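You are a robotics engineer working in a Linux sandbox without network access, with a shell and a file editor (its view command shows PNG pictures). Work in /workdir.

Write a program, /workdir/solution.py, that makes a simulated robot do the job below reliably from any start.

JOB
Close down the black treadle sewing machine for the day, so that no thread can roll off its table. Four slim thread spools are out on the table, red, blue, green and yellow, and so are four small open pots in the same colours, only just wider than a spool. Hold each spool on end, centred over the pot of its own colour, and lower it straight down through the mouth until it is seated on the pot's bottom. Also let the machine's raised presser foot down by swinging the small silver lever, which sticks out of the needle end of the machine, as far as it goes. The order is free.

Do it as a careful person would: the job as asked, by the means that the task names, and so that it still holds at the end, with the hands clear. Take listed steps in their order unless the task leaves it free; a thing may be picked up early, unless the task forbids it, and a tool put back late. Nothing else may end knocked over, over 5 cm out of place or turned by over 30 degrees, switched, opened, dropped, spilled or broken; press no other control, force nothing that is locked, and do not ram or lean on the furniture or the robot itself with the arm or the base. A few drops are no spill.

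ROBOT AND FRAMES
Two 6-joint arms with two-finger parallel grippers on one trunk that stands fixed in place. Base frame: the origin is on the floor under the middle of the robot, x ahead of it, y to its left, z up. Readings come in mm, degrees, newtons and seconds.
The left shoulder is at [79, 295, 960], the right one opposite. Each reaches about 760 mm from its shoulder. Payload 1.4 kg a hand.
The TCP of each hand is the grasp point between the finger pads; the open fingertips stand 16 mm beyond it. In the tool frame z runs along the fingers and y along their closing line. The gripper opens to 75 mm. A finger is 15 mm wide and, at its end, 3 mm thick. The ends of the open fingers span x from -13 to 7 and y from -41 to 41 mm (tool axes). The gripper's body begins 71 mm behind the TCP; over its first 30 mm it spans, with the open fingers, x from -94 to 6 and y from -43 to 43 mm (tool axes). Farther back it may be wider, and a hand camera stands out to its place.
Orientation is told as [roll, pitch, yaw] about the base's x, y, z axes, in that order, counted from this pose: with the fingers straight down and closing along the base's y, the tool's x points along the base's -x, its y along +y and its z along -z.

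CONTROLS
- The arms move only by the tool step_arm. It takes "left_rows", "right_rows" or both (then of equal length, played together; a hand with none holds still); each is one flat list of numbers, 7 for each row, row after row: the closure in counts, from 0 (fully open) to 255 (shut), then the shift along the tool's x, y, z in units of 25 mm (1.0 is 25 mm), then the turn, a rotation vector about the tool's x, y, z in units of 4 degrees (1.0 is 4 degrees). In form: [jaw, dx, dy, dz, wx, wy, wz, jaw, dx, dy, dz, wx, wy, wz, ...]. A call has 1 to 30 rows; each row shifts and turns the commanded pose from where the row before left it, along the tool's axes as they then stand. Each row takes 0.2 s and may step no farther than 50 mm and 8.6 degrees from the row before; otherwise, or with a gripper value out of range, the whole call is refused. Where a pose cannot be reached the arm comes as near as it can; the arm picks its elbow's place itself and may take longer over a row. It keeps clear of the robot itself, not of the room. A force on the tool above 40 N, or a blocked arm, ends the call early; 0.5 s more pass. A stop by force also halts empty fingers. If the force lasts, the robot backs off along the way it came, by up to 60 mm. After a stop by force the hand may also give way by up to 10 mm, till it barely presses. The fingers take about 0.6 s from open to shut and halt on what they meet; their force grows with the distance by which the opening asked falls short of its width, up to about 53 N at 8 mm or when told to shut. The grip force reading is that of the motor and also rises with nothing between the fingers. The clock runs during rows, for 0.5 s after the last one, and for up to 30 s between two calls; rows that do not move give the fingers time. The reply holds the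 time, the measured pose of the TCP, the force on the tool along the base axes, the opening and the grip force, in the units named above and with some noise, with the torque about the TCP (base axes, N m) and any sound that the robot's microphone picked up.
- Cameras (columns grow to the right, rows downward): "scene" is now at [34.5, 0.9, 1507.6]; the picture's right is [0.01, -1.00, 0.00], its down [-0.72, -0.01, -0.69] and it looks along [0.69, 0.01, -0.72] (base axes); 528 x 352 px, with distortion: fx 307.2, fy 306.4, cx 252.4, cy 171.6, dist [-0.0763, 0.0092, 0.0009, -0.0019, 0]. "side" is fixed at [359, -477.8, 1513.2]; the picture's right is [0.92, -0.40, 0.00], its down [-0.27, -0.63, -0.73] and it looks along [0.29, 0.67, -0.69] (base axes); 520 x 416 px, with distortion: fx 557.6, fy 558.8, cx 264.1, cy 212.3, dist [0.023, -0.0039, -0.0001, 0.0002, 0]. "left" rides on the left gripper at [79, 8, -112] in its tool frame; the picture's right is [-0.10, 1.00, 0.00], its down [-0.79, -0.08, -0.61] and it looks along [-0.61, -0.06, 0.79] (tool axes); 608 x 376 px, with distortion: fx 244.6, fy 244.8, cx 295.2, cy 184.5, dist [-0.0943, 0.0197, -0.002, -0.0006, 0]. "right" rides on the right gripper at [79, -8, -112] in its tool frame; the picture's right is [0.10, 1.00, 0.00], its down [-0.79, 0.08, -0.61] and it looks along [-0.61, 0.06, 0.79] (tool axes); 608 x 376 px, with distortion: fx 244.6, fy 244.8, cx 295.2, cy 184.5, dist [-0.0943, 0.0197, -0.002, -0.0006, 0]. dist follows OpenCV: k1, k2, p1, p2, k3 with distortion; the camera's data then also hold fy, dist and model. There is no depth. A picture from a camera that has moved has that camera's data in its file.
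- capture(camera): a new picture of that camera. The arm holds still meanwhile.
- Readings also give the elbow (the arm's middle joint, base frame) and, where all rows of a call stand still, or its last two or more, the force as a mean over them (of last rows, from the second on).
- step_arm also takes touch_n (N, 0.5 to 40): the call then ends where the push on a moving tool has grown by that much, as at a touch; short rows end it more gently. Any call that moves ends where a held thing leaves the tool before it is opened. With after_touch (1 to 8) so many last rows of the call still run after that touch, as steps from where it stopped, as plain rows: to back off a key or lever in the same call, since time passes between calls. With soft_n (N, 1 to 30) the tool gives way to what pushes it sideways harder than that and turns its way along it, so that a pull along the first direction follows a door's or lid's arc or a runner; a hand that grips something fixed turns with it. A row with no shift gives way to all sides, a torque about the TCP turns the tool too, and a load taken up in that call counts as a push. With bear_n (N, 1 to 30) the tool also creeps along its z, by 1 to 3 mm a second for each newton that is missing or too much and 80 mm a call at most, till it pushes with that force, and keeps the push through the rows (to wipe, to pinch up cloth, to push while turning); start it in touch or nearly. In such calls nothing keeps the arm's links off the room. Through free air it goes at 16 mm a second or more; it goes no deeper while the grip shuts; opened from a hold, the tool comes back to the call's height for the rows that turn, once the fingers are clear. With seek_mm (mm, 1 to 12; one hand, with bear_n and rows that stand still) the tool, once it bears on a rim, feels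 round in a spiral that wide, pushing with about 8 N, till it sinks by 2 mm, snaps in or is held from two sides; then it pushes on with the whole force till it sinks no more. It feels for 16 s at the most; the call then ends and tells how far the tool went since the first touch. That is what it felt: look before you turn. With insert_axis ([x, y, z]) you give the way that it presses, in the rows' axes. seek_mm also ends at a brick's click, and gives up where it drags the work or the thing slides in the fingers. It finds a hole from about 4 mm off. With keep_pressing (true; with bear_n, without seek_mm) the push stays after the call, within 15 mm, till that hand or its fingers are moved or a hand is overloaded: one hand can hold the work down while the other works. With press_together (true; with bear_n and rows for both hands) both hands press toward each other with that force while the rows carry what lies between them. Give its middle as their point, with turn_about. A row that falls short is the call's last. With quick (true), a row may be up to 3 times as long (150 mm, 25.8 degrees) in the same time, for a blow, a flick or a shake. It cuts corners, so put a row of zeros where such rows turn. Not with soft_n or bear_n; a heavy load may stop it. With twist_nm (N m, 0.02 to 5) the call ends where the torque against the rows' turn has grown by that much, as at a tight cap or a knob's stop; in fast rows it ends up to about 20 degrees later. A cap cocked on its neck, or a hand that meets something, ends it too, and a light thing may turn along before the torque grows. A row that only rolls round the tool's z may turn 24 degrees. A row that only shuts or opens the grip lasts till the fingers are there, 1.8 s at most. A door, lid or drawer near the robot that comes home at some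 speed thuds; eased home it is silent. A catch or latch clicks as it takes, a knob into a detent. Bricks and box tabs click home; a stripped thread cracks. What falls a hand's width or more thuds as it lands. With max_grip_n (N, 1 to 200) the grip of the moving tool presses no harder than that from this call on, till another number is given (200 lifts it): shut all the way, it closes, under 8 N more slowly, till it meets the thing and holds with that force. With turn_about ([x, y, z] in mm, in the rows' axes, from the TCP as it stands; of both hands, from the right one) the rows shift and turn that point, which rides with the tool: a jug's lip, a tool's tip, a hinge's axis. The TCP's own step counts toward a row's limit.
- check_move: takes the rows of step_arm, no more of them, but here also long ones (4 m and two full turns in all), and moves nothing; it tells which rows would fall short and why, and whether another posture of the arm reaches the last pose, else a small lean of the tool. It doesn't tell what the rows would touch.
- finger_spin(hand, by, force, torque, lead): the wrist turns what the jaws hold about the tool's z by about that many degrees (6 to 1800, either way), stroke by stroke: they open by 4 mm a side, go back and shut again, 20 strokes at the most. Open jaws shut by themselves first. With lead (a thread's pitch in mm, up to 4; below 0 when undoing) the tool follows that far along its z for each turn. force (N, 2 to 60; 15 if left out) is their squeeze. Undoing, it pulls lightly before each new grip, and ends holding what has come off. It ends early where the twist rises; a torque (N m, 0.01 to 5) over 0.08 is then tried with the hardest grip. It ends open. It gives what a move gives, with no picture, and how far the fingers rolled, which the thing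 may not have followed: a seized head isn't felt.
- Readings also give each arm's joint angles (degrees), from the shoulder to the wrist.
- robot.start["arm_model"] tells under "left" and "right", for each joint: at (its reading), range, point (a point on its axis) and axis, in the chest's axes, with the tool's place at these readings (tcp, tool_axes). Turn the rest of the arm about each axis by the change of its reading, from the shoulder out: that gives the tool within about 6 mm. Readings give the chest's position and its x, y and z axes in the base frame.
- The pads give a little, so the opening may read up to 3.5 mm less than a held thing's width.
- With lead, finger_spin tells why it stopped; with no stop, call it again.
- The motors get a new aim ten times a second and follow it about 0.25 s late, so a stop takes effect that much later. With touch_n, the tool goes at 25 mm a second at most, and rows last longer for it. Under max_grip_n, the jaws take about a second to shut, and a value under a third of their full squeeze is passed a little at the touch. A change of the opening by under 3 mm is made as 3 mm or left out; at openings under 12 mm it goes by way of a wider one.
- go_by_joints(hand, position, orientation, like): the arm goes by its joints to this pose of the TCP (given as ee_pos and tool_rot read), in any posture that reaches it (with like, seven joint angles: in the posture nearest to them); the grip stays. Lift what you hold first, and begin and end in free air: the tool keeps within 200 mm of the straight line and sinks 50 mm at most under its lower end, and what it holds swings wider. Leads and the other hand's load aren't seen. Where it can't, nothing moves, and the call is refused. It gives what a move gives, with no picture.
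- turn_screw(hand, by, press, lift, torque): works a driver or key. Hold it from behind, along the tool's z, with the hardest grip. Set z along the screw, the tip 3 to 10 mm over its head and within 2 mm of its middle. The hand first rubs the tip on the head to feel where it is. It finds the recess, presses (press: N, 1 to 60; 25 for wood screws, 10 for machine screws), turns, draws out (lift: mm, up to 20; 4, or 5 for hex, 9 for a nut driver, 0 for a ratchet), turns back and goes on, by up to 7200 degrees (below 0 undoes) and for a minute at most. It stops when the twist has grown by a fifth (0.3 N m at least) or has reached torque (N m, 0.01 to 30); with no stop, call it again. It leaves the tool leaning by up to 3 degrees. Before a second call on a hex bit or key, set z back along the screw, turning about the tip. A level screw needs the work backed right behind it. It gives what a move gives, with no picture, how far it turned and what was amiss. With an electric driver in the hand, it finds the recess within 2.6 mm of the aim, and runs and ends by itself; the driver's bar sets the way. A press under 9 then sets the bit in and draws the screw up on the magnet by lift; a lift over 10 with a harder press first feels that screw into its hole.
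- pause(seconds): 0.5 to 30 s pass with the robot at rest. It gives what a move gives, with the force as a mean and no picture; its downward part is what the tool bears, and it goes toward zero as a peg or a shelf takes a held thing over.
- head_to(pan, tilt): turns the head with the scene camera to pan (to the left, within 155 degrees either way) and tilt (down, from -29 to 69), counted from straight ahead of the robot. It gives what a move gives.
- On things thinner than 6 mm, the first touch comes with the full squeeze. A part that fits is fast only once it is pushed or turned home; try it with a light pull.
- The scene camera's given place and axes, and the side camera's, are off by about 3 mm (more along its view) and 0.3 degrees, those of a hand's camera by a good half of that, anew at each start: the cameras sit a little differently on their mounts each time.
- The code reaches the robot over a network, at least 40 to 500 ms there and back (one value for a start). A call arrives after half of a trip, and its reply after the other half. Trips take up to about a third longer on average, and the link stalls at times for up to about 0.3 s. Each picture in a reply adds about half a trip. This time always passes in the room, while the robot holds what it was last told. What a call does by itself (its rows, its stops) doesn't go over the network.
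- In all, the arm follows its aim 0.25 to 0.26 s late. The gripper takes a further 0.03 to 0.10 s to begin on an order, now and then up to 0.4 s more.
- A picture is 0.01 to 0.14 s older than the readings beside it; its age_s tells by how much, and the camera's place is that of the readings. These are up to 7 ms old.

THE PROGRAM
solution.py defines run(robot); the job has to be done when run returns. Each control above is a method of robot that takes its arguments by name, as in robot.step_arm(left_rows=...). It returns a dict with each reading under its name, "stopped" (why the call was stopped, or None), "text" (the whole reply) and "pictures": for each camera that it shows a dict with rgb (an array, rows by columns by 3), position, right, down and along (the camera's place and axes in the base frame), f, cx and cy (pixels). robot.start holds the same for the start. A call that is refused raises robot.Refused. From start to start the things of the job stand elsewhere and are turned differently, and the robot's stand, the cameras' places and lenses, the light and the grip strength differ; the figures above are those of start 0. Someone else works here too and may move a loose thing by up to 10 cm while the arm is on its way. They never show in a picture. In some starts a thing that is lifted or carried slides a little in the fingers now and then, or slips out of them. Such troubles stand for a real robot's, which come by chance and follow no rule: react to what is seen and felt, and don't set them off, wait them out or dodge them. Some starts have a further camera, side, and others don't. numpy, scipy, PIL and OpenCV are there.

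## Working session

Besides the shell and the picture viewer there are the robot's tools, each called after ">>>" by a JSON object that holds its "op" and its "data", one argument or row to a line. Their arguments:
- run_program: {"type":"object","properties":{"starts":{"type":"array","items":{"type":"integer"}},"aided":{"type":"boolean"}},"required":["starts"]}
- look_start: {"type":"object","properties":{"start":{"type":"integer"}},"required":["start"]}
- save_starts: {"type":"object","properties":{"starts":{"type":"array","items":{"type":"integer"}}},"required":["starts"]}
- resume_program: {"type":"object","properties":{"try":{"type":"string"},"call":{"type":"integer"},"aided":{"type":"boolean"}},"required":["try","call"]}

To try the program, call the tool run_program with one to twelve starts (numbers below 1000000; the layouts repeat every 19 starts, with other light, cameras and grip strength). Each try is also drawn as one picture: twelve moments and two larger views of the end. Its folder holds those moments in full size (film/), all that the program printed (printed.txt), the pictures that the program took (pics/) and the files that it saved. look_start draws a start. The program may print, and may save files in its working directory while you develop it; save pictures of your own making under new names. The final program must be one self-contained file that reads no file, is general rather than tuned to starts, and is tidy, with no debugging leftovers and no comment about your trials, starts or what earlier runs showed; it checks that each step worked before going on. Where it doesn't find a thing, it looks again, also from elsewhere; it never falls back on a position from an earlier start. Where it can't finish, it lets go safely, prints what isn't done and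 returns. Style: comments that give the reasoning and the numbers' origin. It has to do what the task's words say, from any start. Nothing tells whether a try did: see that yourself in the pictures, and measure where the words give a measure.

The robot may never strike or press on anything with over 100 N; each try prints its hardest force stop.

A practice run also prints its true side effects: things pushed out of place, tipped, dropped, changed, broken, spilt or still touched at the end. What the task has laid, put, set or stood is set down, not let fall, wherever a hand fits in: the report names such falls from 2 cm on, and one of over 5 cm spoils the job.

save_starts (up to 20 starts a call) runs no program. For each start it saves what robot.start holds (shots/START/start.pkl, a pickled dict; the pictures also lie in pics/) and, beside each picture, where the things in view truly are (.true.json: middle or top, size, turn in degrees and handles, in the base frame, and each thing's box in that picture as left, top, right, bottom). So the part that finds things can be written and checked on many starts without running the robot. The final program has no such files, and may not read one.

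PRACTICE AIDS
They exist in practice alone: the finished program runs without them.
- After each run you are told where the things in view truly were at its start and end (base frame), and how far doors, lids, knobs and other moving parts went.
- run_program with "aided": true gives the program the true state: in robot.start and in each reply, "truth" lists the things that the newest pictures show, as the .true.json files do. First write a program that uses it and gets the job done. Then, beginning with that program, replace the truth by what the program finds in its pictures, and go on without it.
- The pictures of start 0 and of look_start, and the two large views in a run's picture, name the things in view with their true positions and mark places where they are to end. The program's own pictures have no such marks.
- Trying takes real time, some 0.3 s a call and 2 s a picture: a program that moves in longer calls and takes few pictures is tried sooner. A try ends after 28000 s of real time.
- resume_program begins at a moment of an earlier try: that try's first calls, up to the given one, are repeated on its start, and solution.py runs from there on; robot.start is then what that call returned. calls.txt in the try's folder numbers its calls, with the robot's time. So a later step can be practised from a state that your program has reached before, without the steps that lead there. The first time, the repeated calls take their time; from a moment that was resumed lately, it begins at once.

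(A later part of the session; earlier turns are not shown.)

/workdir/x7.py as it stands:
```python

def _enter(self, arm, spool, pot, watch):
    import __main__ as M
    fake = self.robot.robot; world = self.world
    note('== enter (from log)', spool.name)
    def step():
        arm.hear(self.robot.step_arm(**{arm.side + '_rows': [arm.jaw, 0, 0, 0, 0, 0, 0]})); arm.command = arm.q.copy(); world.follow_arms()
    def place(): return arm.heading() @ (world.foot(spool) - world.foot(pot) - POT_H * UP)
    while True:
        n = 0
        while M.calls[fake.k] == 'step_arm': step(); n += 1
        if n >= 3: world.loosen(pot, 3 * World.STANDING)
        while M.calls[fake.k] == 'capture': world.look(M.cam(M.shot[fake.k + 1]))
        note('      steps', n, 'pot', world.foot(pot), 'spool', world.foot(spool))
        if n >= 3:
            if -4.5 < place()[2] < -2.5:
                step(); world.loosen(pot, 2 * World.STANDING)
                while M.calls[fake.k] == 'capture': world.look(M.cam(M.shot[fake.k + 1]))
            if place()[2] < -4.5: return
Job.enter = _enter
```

View /workdir/runs/032_start711172/film.png

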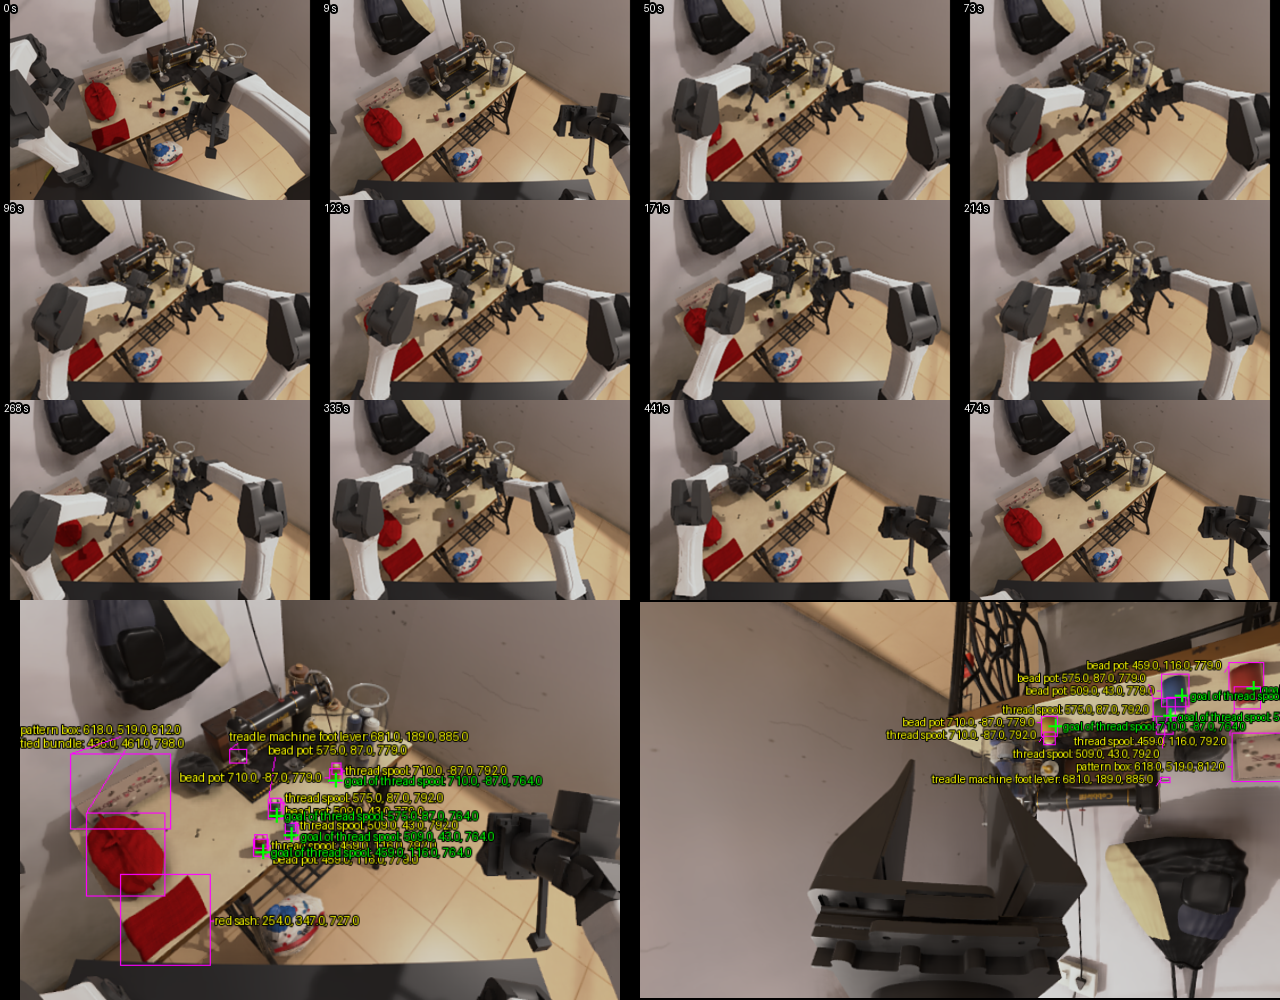

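```bash
cd /workdir && ls runs/032_start711172/pics/*.png | xargs -n1 basename | tr '\n' ' '; echo; cat mont.py; ls shots | head -50 | tr '\n' ' '; echo; ls runs/032_start638049/pics/*.png | xargs -n1 basename | tr '\n' ' '
```

```text
000_left.png 000_right.png 000_scene.png 000_side.png 007_scene.png 008_scene.png 009_scene.png 013_right.png 019_left.png 023_left.png 024_right.png 026_left.png 029_left.png 030_right.png 034_left.png 035_right.png 039_left.png 040_right.png 042_left.png 043_right.png 046_left.png 047_right.png 053_left.png 054_right.png 057_left.png 058_right.png 064_left.png 065_right.png 069_left.png 070_right.png 073_left.png 074_right.png 079_left.png 080_right.png 084_left.png 085_right.png 090_left.png 091_right.png 094_left.png 095_right.png 097_left.png 098_right.png 102_left.png 103_right.png 110_right.png 117_left.png 120_left.png 121_right.png 124_left.png 126_left.png 127_right.png 131_left.png 132_right.png 137_left.png 138_right.png 140_left.png 141_right.png 146_left.png 147_right.png 149_left.png 150_right.png 152_left.png 153_right.png 157_left.png 158_right.png 162_right.png 166_left.png 169_left.png 171_right.png 173_left.png 175_left.png 176_right.png 180_left.png 181_right.png 184_left.png 185_right.png 187_left.png 188_right.png 191_left.png 192_right.png 196_left.png 197_right.png 199_left.png 201_right.png 203_left.png 204_right.png 207_left.png 208_right.png 212_left.png 217_right.png 221_right.png 222_left.png 224_right.png 226_right.png 227_left.png 229_right.png 230_left.png 234_right.png 235_left.png 238_right.png 239_left.png 241_right.png 242_left.png 244_right.png 245_left.png 248_right.png 249_left.png 251_right.png 252_left.png 254_right.png 255_left.png 259_right.png 260_left.png 262_right.png 263_left.png 266_right.png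 267_left.png 270_right.png 271_left.png 279_left.png 285_left.png 288_left.png 290_left.png 292_left.png 294_left.png 296_left.png 298_left.png 301_left.png 303_left.png 305_left.png 315_scene.png 316_scene.png 
import sys
from PIL import Image
def mont(files,out,cols=2,scale=1,crop=None):
    ims=[Image.open(f).convert('RGB') if isinstance(f,str) else Image.fromarray(f) for f in files]
    if crop: ims=[i.crop(crop) for i in ims]
    ims=[i.resize((int(i.size[0]*scale),int(i.size[1]*scale)),Image.BICUBIC) for i in ims]
    w,h=max(i.size[0] for i in ims),max(i.size[1] for i in ims)
    M=Image.new('RGB',(w*cols,h*((len(ims)+cols-1)//cols)))
    for n,im in enumerate(ims): M.paste(im,((n%cols)*w,(n//cols)*h))
    M.save(out)
if __name__=='__main__': mont(sys.argv[4:],sys.argv[1],int(sys.argv[2]),float(sys.argv[3]))
0 1 10 11 12 13 14 15 16 17 18 2 200 201 202 203 204 205 206 207 208 209 210 211 212 213 214 215 216 217 218 219 220 221 222 223 224 225 226 227 228 229 230 231 232 233 234 235 236 237 
000_left.png 000_right.png 000_scene.png 000_side.png 007_scene.png 008_scene.png 009_scene.png 014_left.png 021_right.png 025_right.png 026_left.png 028_right.png 031_right.png 032_left.png 036_right.png 037_left.png 041_right.png 042_left.png 044_right.png 045_left.png 051_right.png 052_left.png 056_right.png 057_left.png 063_right.png 064_left.png 068_right.png 069_left.png 071_right.png 072_left.png 075_right.png 076_left.png 078_right.png 079_left.png 084_right.png 086_left.png 089_right.png 090_left.png 093_right.png 094_left.png 096_right.png 097_left.png 102_right.png 103_left.png 107_right.png 108_left.png 110_right.png 111_left.png 116_right.png 117_left.png 121_right.png 122_left.png 124_right.png 125_left.png 130_right.png 131_left.png 135_right.png 136_left.png 138_right.png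 139_left.png 144_right.png 145_left.png 148_right.png 149_left.png 154_right.png 155_left.png 157_right.png 158_left.png 159_scene.png 162_right.png 163_left.png 165_right.png 166_left.png 169_right.png 170_left.png 174_right.png 175_left.png 178_right.png 179_left.png 181_right.png 182_left.png 185_right.png 186_left.png 190_left.png 194_right.png 198_right.png 199_left.png 201_right.png 203_right.png 204_left.png 208_right.png 209_left.png 212_right.png 213_left.png 215_right.png 216_left.png 219_right.png 220_left.png 224_right.png 225_left.png 227_right.png 228_left.png 231_right.png 232_left.png 235_right.png 236_left.png 239_right.png 244_left.png 247_left.png 248_right.png 250_left.png 253_left.png 254_right.png 257_left.png 258_right.png 261_left.png 262_right.png 265_left.png 266_right.png 270_left.png 271_right.png 273_left.png 274_right.png 276_left.png 277_right.png 281_left.png 282_right.png 285_right.png 290_left.png 294_left.png 295_right.png 297_left.png 299_left.png 300_right.png 303_left.png 304_right.png 309_left.png 310_right.png 312_left.png 313_right.png 317_left.png 318_right.png 320_left.png 321_right.png 324_left.png 325_right.png 328_left.png 329_right.png 337_left.png 342_left.png 344_left.png 346_left.png 349_left.png 352_left.png 354_left.png 356_left.png 358_left.png 360_left.png 362_left.png 364_left.png 366_left.png 369_left.png 378_scene.png 379_scene.png 
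```

>>> {"op": "save_starts", "data": {
  "starts": [711172,638049]
}}

```text
shots/711172: start.pkl, pics/000_scene.true.json, pics/000_right.true.json, pics/000_left.true.json, pics/000_side.true.json
shots/638049: start.pkl, pics/000_scene.true.json, pics/000_right.true.json, pics/000_left.true.json, pics/000_side.true.json
```

```bash
cd /workdir && cat > t60.py <<'E'
import sys,os
from PIL import Image,ImageDraw
d,out,cols,scale=sys.argv[1],sys.argv[2],int(sys.argv[3]),float(sys.argv[4])
ims=[]
for n in sys.argv[5:]:
    im=Image.open(f'{d}/pics/{n}.png').convert('RGB'); im=im.resize((int(im.size[0]*scale),int(im.size[1]*scale)),Image.LANCZOS)
    ImageDraw.Draw(im).text((4,4),n,fill=(255,255,0)); ims.append(im)
w,h=max(i.size[0] for i in ims),max(i.size[1] for i in ims)
M=Image.new('RGB',(w*cols,h*((len(ims)+cols-1)//cols)))
for k,im in enumerate(ims): M.paste(im,((k%cols)*w,(k//cols)*h))
M.save(out)
E
python3 t60.py runs/032_start711172 v/m711.png 3 0.75 024_right 030_right 035_right 040_right 043_right 047_right 054_right 058_right 065_right 070_right 080_right 103_right
(OMP_NUM_THREADS=1 timeout 500 python3 rp2.py runs/032_start711172 shots/711172/start.pkl "" x7.py > o1.txt 2>&1 &
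OMP_NUM_THREADS=1 timeout 500 python3 rp2.py runs/032_start638049 shots/638049/start.pkl "" x7.py > o2.txt 2>&1 ; wait); wc o1.txt o2.txt; cut -c1-190 o1.txt | head -110
```

```text
 1  7 43 o1.txt
 0  0  0 o2.txt
 1  7 43 total
diverged at 267 step_arm None capture left
```

View /workdir/v/m711.png

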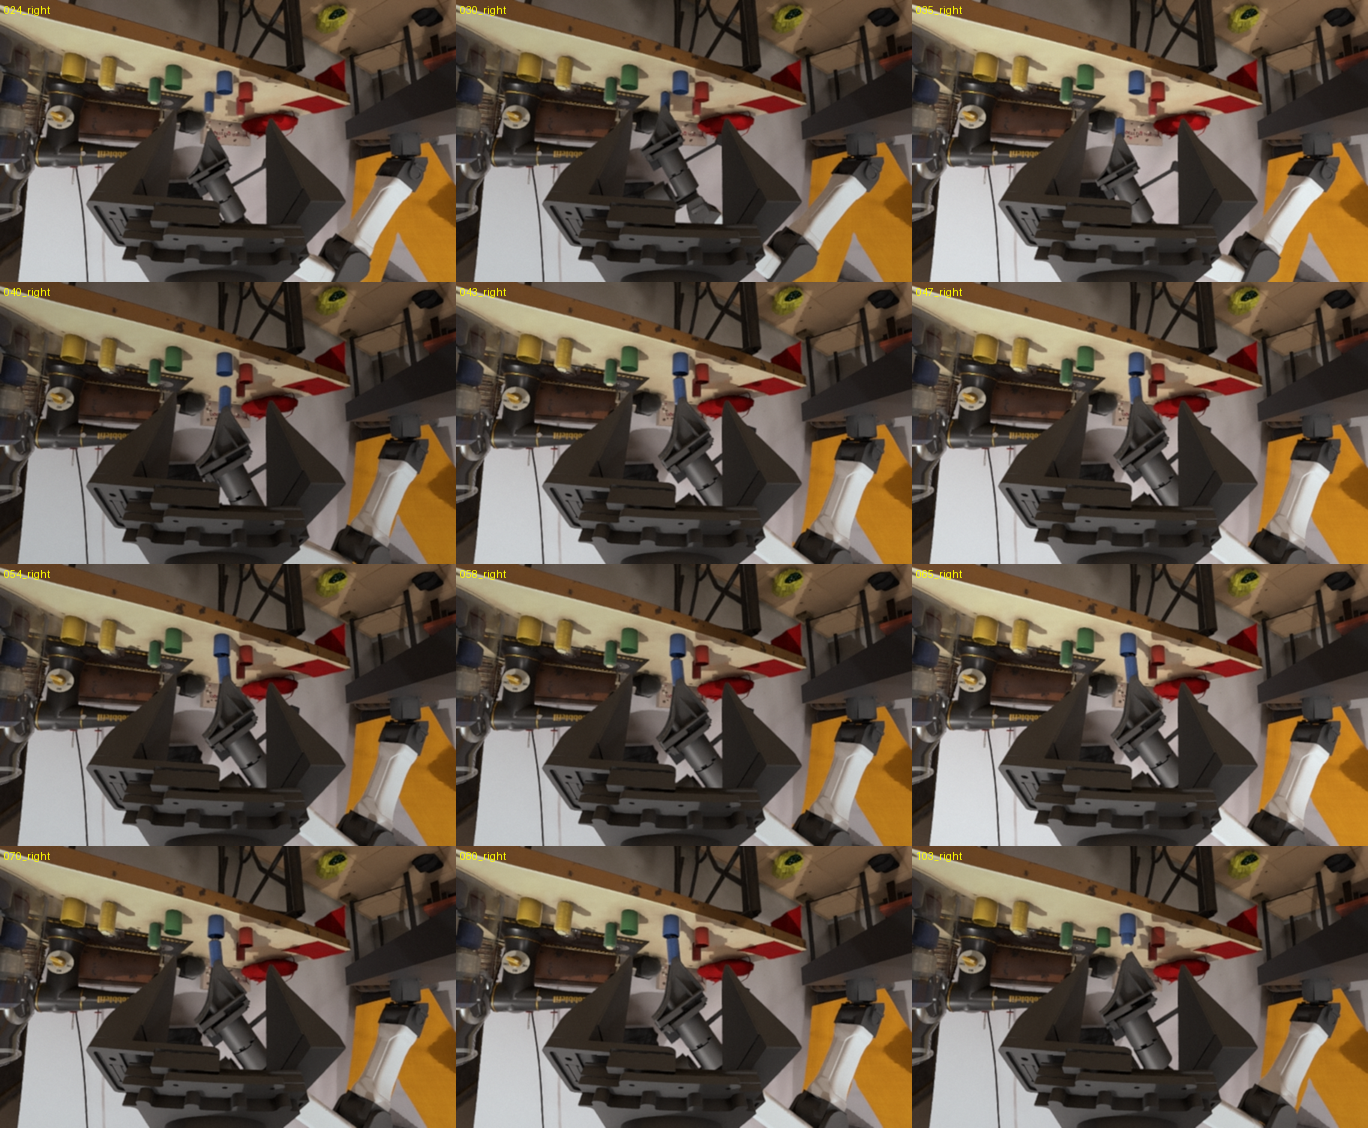

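```bash
cd /workdir && cat replay.py | head -30; cat src/z_dev* | head -60; ls -la replay.txt o.txt; python3 t60.py runs/032_start711172 v/m711b.png 3 0.75 085_right 091_right 095_right 098_right 103_right 097_left
python3 t60.py runs/032_start638049 v/m638.png 3 0.75 037_left 045_left 052_left 057_left 064_left 072_left 079_left 090_left 097_left 103_left 111_left 117_left 125_left 131_left 139_left
```

```text
"""replay.py RUN [n1,n2..] : feed the logged replies to the present code; overlays of these call numbers to v/o_N.png"""
import sys,glob,pickle,cv2,numpy as np
from PIL import Image
def unstrip(r):
    r=dict(r)
    if r.get('pictures'): r['pictures']={k:{**v,'rgb':cv2.imdecode(v['rgb'],1)} for k,v in r['pictures'].items()}
    return r
class Fake:
    class Refused(Exception): pass
    def __init__(self,run): self.log=pickle.load(open(sorted(glob.glob(f'runs/{run}*/log.pkl'))[0],'rb')); self.start=unstrip(self.log[0][2]); self.k=0
    def __getattr__(self,name):
        def call(**kw):
            self.k+=1
            if self.k>=len(self.log): raise SystemExit
            n,k,r=self.log[self.k]
            if n!=name or k.get('camera')!=kw.get('camera'): print('diverged at',self.k,n,name); raise SystemExit
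            if isinstance(r,str): raise self.Refused(r)
            return unstrip(r)
        return call
def load(extra=''):
    G={'TRACE':'replay.txt','REPLAY':True}
    text=''.join(open(f).read() for f in sorted(glob.glob('src/[a-z]_*.py')))+extra; open('ALL.py','w').write(text)
    exec(compile(text,'ALL.py','exec'),G); return G
if __name__=='__main__':
    G=load(open(sys.argv[3]).read() if len(sys.argv)>3 else ''); want=[int(x) for x in sys.argv[2].split(',')] if len(sys.argv)>2 else []
    def over(w):
        if w.robot.n in want: Image.fromarray(G['overlay'](w)).save(f'v/o_{w.robot.n}.png')
        if want and w.robot.n>=max(want): raise SystemExit
    G['OVER']=over
    G['run'](Fake(sys.argv[1]))


# ======== dev only
import pickle, traceback, time as _time
np.set_printoptions(precision=1, suppress=True, linewidth=250)
_LOG = []; _WALL = {}; _T0 = _time.time()
_TR = None
def note(*a):
    global _TR
    if _TR is None: _TR = open(globals().get('TRACE', 'trace.txt'), 'w')
    print(*a, file=_TR, flush=True)
def _strip(r):
    r = dict(r)
    if r.get('pictures'): r['pictures'] = {k: {**v, 'rgb': cv2.imencode('.png', np.asarray(v['rgb'], np.uint8))[1]} for k, v in r['pictures'].items()}
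    return r
class Spy:
    def __init__(self, robot):
        self.robot, self.start, self.Refused, self.n, self.truth = robot, robot.start, robot.Refused, 0, []
        _LOG.append(('start', {}, _strip(robot.start)))
    def __getattr__(self, name):
        def call(**kw):
            self.n += 1; w0 = _time.time()
            try: r = getattr(self.robot, name)(**kw)
            except self.Refused as e:
                _LOG.append((name, kw, str(e))); note(self.n, name, 'REFUSED', e); raise
            _LOG.append((name, kw, _strip(r))); _WALL.setdefault(name, []).append(_time.time() - w0)
            if r.get('truth'): self.truth = r['truth']
            if name != 'capture':
                lv = [t['now'] for t in self.truth if 'lever' in t['name'] and t['now'] < 49.5]
                side = kw.get('hand') or ('left' if 'left_rows' in kw else 'right')
                extra = {k: v for k, v in kw.items() if 'rows' not in k and k not in ('hand', 'position', 'orientation', 'like')}
                snd = [l for l in r.get('text', '').split('\n') if 'sound' in l.lower() or 'heard' in l.lower()]
                note(self.n, name[:4], side[0].upper(), len(kw.get(side + '_rows', [])) // 7, extra or '', 't%.0f' % r['time'], r[side + '_ee_pos'], 'F', r.get(side + '_mean force') or r[side + '_wrist_force'], 'w', r[side + '_grip_width'], r[side + '_finger_force'], (r['stopped'] or '')[:90], *snd, *(['lever', lv[0], 'est', JOB.lever] if lv else []))
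            return r
        return call
def short(t): return 'M' if t.kind == 'machine' else t.colour[0] + t.kind[0]
def overlay(w):
    p = w.picture; S = 2
    im = cv2.resize(np.asarray(p.data['rgb'], np.uint8), None, fx=S, fy=S, interpolation=cv2.INTER_CUBIC)
    views = w.clear_views(w.x)
    for t in w.things + [w.machine] * (w.machine.anchor is not None):
        for colour, pts, nr, px in w.contours(t, w.seen_from(t), views[t]):
            off = p.edges(colour, px, nr, 2)[0]
            for q, o in zip(px, off): cv2.circle(im, tuple(((q + .5) * S - .5).round().astype(int).tolist()), 1, (255, 255, 255) if abs(o) < 1.5 else (255, 0, 255), -1)
    for arm in w.arms.values():
        if arm.side != w.name:
            for q in p.project(apply(inverse(w.camera(w.name)) @ w.tool(arm), hull(arm))): cv2.circle(im, tuple(((q + .5) * S - .5).round().astype(int).tolist()), 1, (0, 255, 255), -1)
    return im
_fit, _recheck = World.fit, World.recheck
def _dfit(self, things, x, reaches):
    r = _fit(self, things, x, reaches)
    if len(reaches) == 5: self.counts = r[2]
    return r
def _drecheck(self, thing, *a):
    r = _recheck(self, thing, *a)
    if r: self.moved.append(thing)
    return r
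World.fit, World.recheck = _dfit, _drecheck
_look = World.look
def _dlook(self, name):
-rw-r--r-- 1 agent agent      2761 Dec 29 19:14 o.txt
-rw-r--r-- 1 agent agent 227699626 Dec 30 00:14 replay.txt
```

View /workdir/v/m711b.png

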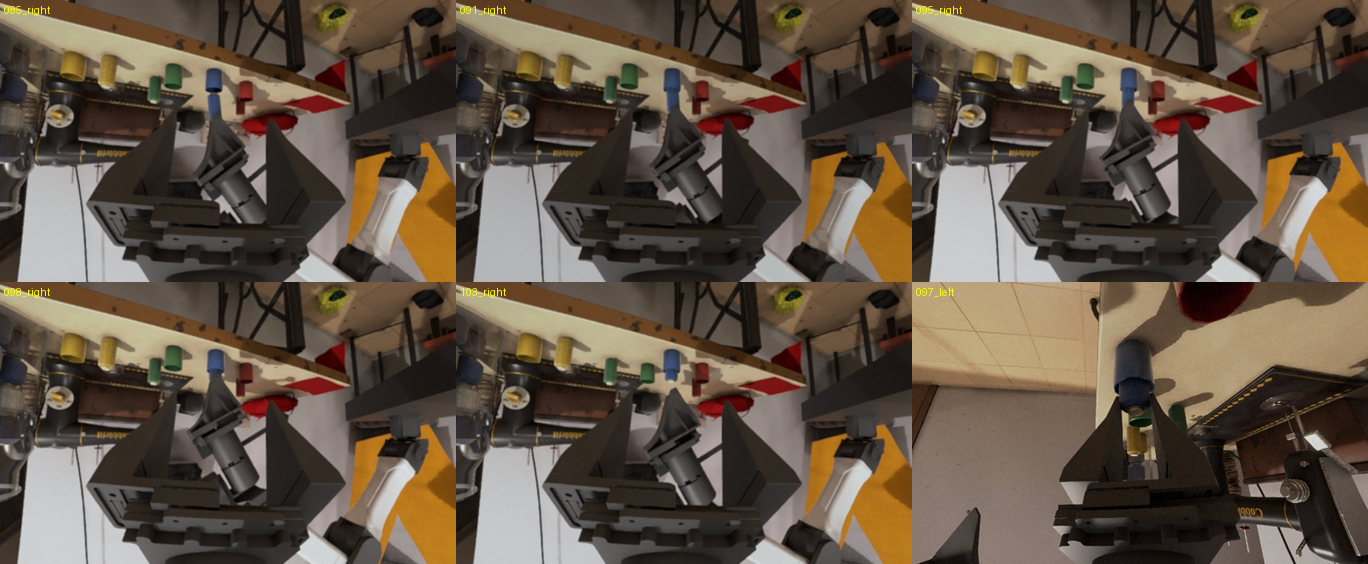

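View /workdir/v/m638.png

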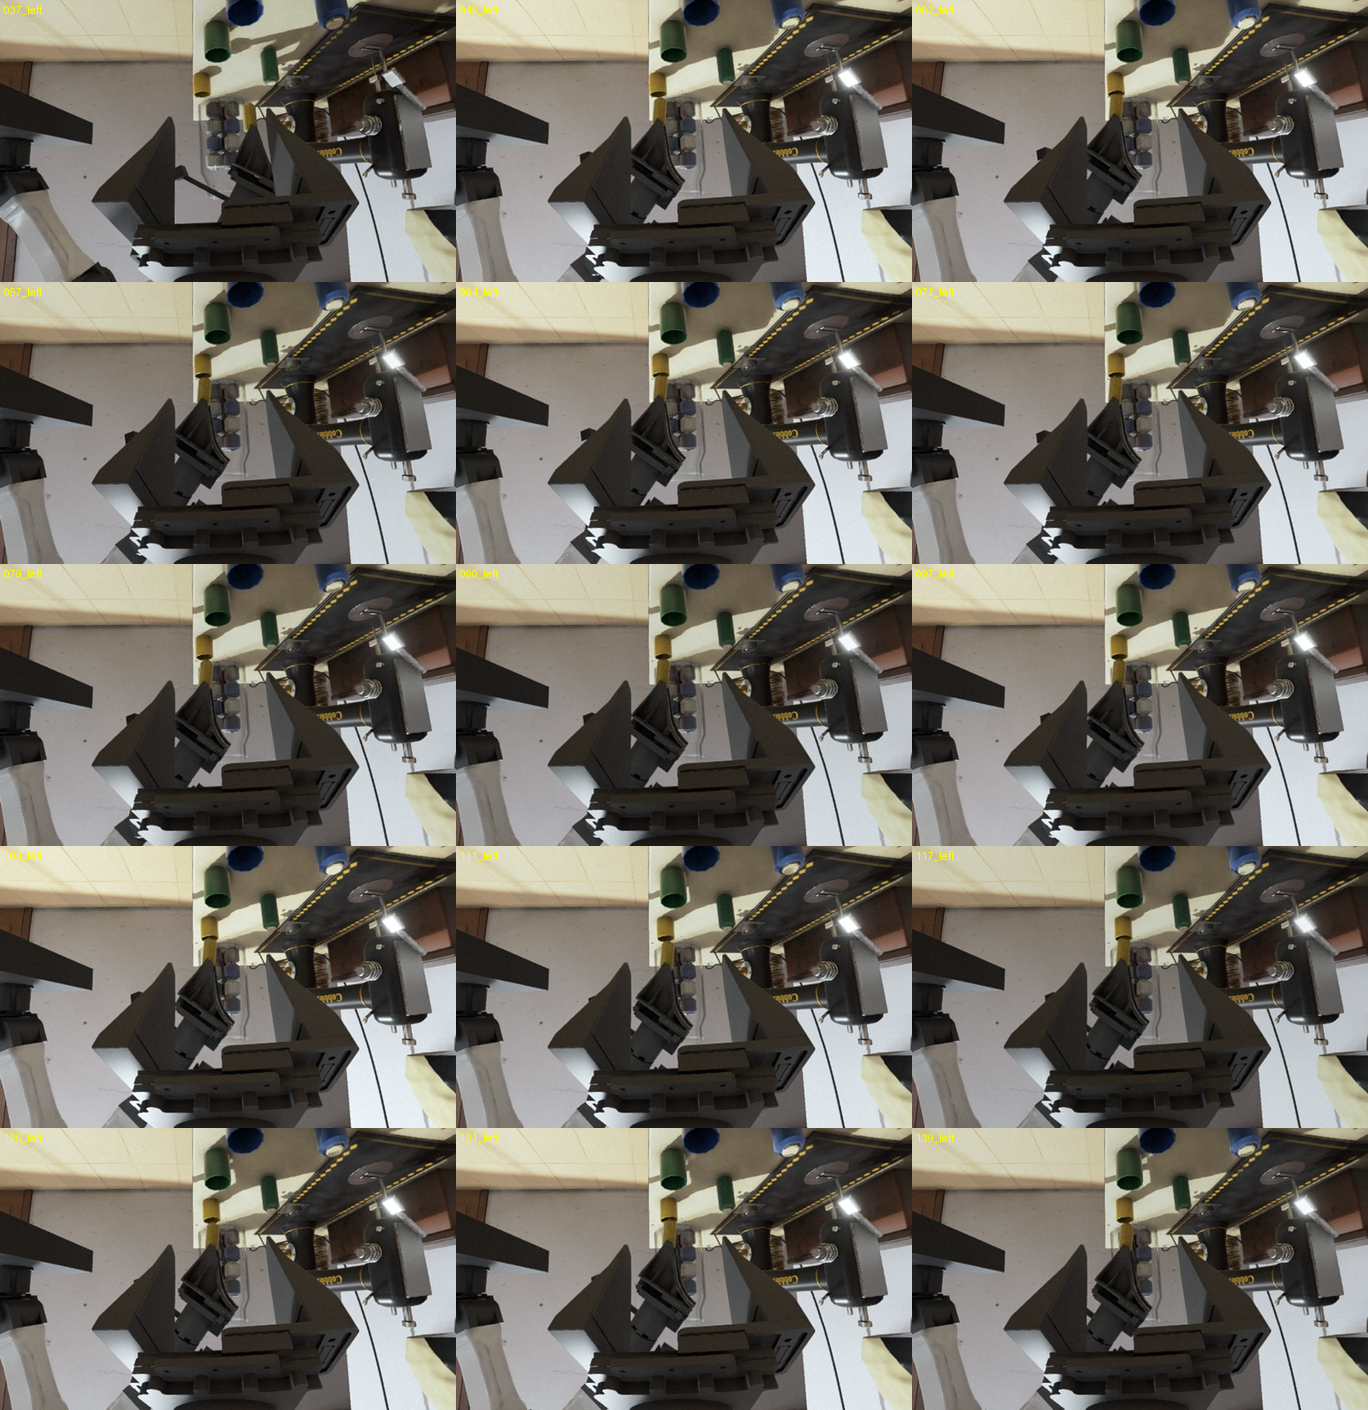

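```bash
cd /workdir && rm -f replay.txt; grep -n "def enter" -A135 src/g_job.py | cut -c1-130; sed -n 60,90p src/z_dev.py
```

```text
193:    def enter(self, arm, spool, pot, watch):
194-        """Bring the held spool's foot through the pot's mouth. The arm scatters as much as the
195-        spool has play, so the spool leans a little: its near edge dips in first, and is drawn
196-        against the near wall, which centres it. Only the aim across that way has to be exact."""
197-        world = self.world
198-        lean, _ = entry(world, arm, self.upright(arm, spool, world.foot(pot)), world.foot(pot))
199-
200-        def place():  # of the foot from the middle of the mouth: outward, to the left, up
201-            return arm.heading() @ (world.foot(spool) - world.foot(pot) - POT_H * UP)
202-
203-        def leaning(at):
204-            foot = world.foot(pot) + POT_H * UP + at @ arm.heading()
205-            tilted = frame(foot, turn(-lean * arm.heading()[1]))
206-            return tilted @ shifted(self.upright(arm, spool, foot), -foot)
207-
208-        def nudge(way):
209-            goal = arm.nudged(apply(inverse(world.tool(arm)), world.foot(spool)), way)
210-            self.follow(arm, joint_line(arm, arm.q, goal, 3.5), free=False)
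211-
212-        def steer(outward, upward):
213-            nudge(([outward, 0, upward] - place()) * [1, 0, 1])
214-
215-        for aside in (0, 0, 0.6, -0.6, 0, 1.2, -1.2, 0):  # the estimate may be off by this much
216-            start = np.array([4, aside, 7])
217-            self.slide(arm, leaning(start), pace=6)
218-            for _ in range(5):
219-                watch()
220-                miss, askew = start - place(), world.pose(spool)[:3, 2] @ arm.heading()[1]
221-                if (abs(miss) > [3.5, 3, 5]).any() or abs(askew) > 0.05:
222-                    self.slide(arm, leaning(start), pace=6)
223-                elif abs(miss[1]) > 0.45:
224-                    nudge(miss * [0, 1, 0])
225-                else:
226-                    break
227-            else:
228-                watch()
229-            if abs(start - place())[1] > 1.2:
230-                continue
231-            steer(3, -3.5)  # the soft arm bears on the rim with 1 N or so
232-            steer(-4.5, -4)
233-            steer(place()[0] - 2, -9)
234-            world.loosen(pot, 3 * World.STANDING)
235-            watch()
236-            if -4.5 < place()[2] < -2.5:  # the far edge may only just hang on the rim
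237-                nudge([-4, 0, -5])
238-                world.loosen(pot, 2 * World.STANDING)
239-                watch()
240-            if place()[2] < -4.5:
241-                return
242-            self.rise(arm, 8 - place()[2])
243-            world.loosen(pot, World.STANDING)
244-        raise Trouble(f"the {spool.name} does not go into its pot")
245-
246-    def put(self, arm, spool, pot):
247-        world, planned = self.world, self.world.foot(pot)
248-
249-        def watch():
250-            self.watch([spool, pot])
251-            if np.linalg.norm(world.foot(pot) - planned) > 30:
252-                raise Trouble(f"the {pot.name} has been moved")
253-            hand = apply(self.upright(arm, spool, world.foot(pot)), hull(arm, OPEN))
254-            if gap(world, hand, [pot]) < 0:
255-                raise Trouble(f"there is no room round the {pot.name}")
256-
257-        grip = self.upright(arm, spool, np.zeros(3))
258-        grip = twist([0, 0, 0, 0, 0, -bearing([0, 0], grip[:3, 2])]) @ grip
259-        filled = {c for c in COLOURS if world.spools[c].pot}
260-        cost, yaw = cheapest(world, stances(world, arm, pot, {0: grip}), spool.colour,
261-                             filled).get(0, (np.inf, None))
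262-        if cost > BARRED:
263-            raise Trouble(f"the {arm.side} hand has no reach or room at the {pot.name}")
264-        over = frame(planned + CARRY * UP, turn([0, 0, yaw])) @ grip
265-        self.travel(arm, within_reach(world, arm, over))
266-        watch()
267-        self.enter(arm, spool, pot, watch)
268-        # Aiming 4 mm below the floor seats the spool for sure, with under 2 N.
269-        for height in (POT_FLOOR + 15, POT_FLOOR - 4, POT_FLOOR - 8):
270-            # The foot is in the pot, so a greater offset could only be an error of the estimate.
271-            x, y, _ = world.foot(spool) + np.clip(world.foot(pot) - world.foot(spool), -2, 2)
272-            aim = self.upright(arm, spool, [x, y, TABLE + height])
273-            drag = (within_reach(world, arm, aim) - aim)[:3, 3]  # a far pot comes along
274-            self.slide(arm, shifted(aim, drag), 4, free=False)
275-            pot.anchor, planned = shifted(pot.anchor, drag), planned + drag
276-            world.loosen(pot, 1.5 * World.STANDING)
277-            watch()
278-            if world.foot(spool)[2] < TABLE + POT_FLOOR + 1:
279-                return
280-        # If the spool has slid up in the fingers, they meet the rim just before it is down.
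281-        if world.foot(spool)[2] > TABLE + POT_FLOOR + 10:
282-            raise Trouble(f"the {spool.name} does not go down to the pot's bottom")
283-
284-    def set_down(self, arm, spool):
285-        """Stand the held spool on a free spot of the table near by."""
286-        world, below = self.world, self.world.foot(spool) * [1, 1, 0] + TABLE * UP
287-
288-        def cost(foot):
289-            pose = self.upright(arm, spool, foot)
290-            room = gap(world, np.vstack([apply(pose, hull(arm, OPEN)), foot + 35 * UP])) - SPOOL_R
291-            return (np.linalg.norm(foot - below) / 50 + crowding(room)
292-                    + want(arm.slack(world.joints_for(arm, pose)), 13, 2))
293-
294-        spots = world.grid(below, 180, 15)[:, :3, 3]
295-        foot = min(spots[world.on_table(spots, 30)], key=cost, default=below)
296-        self.travel(arm, self.upright(arm, spool, foot + CARRY * UP))
297-        for height in (15, -4):
298-            self.watch([], [arm.side])
299-            self.slide(arm, self.upright(arm, spool, foot + height * UP), 5, free=False)
300-        arm.grip(OPEN)
301-        world.place(spool, frame(np.r_[world.foot(spool)[:2], TABLE]), 3 * World.STANDING)
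302-
303-    def store_next(self, colours):
304-        world = self.world
305-        colour, arm, pitch, take_yaw, put_yaw = plan(world, colours, list(self.arms.values()))
306-        self.tries[colour] += 1
307-        spool, pot = world.spools[colour], world.pots[colour]
308-        spots = [world.foot(spool), world.foot(pot)]
309-        busy = [holding(spot, yaw, pitch) for spot, yaw in zip(spots, (take_yaw, put_yaw))]
310-        self.post(arm, spots, busy)
311-        self.take(arm, spool, take_yaw, pitch)
312-        try:
313-            self.put(arm, spool, pot)
314-        except Trouble as trouble:
315-            print(trouble)
316-            if spool.holder:
317-                self.rise(arm, TABLE + CARRY - world.foot(spool)[2])
318-                self.watch([spool, pot], [*self.eyes, "scene"])
319-                self.put(arm, spool, pot)
320-        arm.grip(OPEN)
321-        spool.lose()
322-        self.rise(arm, max(10, TABLE + SPOOL_H + 35 - world.tool(arm)[2, 3]))
323-        if not self.confirm_seated(spool, self.eyes):
324-            raise Trouble(f"the {spool.name} is not seated in its pot")
325-
326-    def store_spools(self):
327-        world = self.world
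328-        while colours := [c for c in COLOURS if not world.spools[c].pot and self.tries[c] < 4]:
def _dlook(self, name):
    t0 = _time.process_time(); before = self.camera(name) if name != 'scene' else None
    self.moved = []
    seen, missing = _look(self, name)
    o = [self.robot.n, 'LOOK', name, ' '.join('%s%s%d/%d' % (short(t), '' if t in seen else '!' if t in missing else '?', *c) for t, c in self.counts.items())]
    if self.moved: o += ['MOVED', [short(t) for t in self.moved]]
    if before is not None: o += ['dcam', untwist(inverse(before) @ self.camera(name)).round(1)]
    for c in COLOURS:
        s, p = self.spools[c], self.pots[c]
        if s.holder and p.anchor is not None:
            f = lambda x: self.pose(s, x)[:3, 3] - self.pose(p, x)[:3, 3]
            B = self.arms[s.holder].heading(); d = B @ f(self.x) - POT_H * UP
            o += ['| rel', d, 'tilt', np.degrees(B[:2] @ self.pose(s)[:3, 2]), 'inhand', apply(inverse(self.tool(self.arms[s.holder])) @ self.pose(s), SPOOL_H * UP)]
    note(*o, '%.1fs' % (_time.process_time() - t0))
    if globals().get('OVER'): OVER(self)
    return seen, missing
World.look = _dlook
def _wrap(name):
    f = getattr(Job, name)
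    def g(self, *a, **k):
        note('==', name, *[getattr(x, 'name', None) or getattr(x, 'side', None) or (round(x, 1) if isinstance(x, float) else x) for x in a if not isinstance(x, np.ndarray) and not callable(x)])
        try: return f(self, *a, **k)
        except Trouble as e: note('TROUBLE in', name, e); raise
        finally:
            if name in ('survey', 'put'): note('   est', *['%s%s' % (short(t), self.world.foot(t)) for t in self.world.things], 'M', self.world.machine.anchor is not None and self.world.foot(self.world.machine), 'jar', self.world.jar)
    setattr(Job, name, g)
for _n in ('survey', 'search', 'take', 'put', 'enter', 'clear_hands', 'lower_foot', 'grip_lever', 'swing_lever', 'set_down', 'stand_up', 'confirm_seated'):
    if hasattr(Job, _n): _wrap(_n)
def run(robot):
    global JOB
    JOB = Job(Spy(robot))
```

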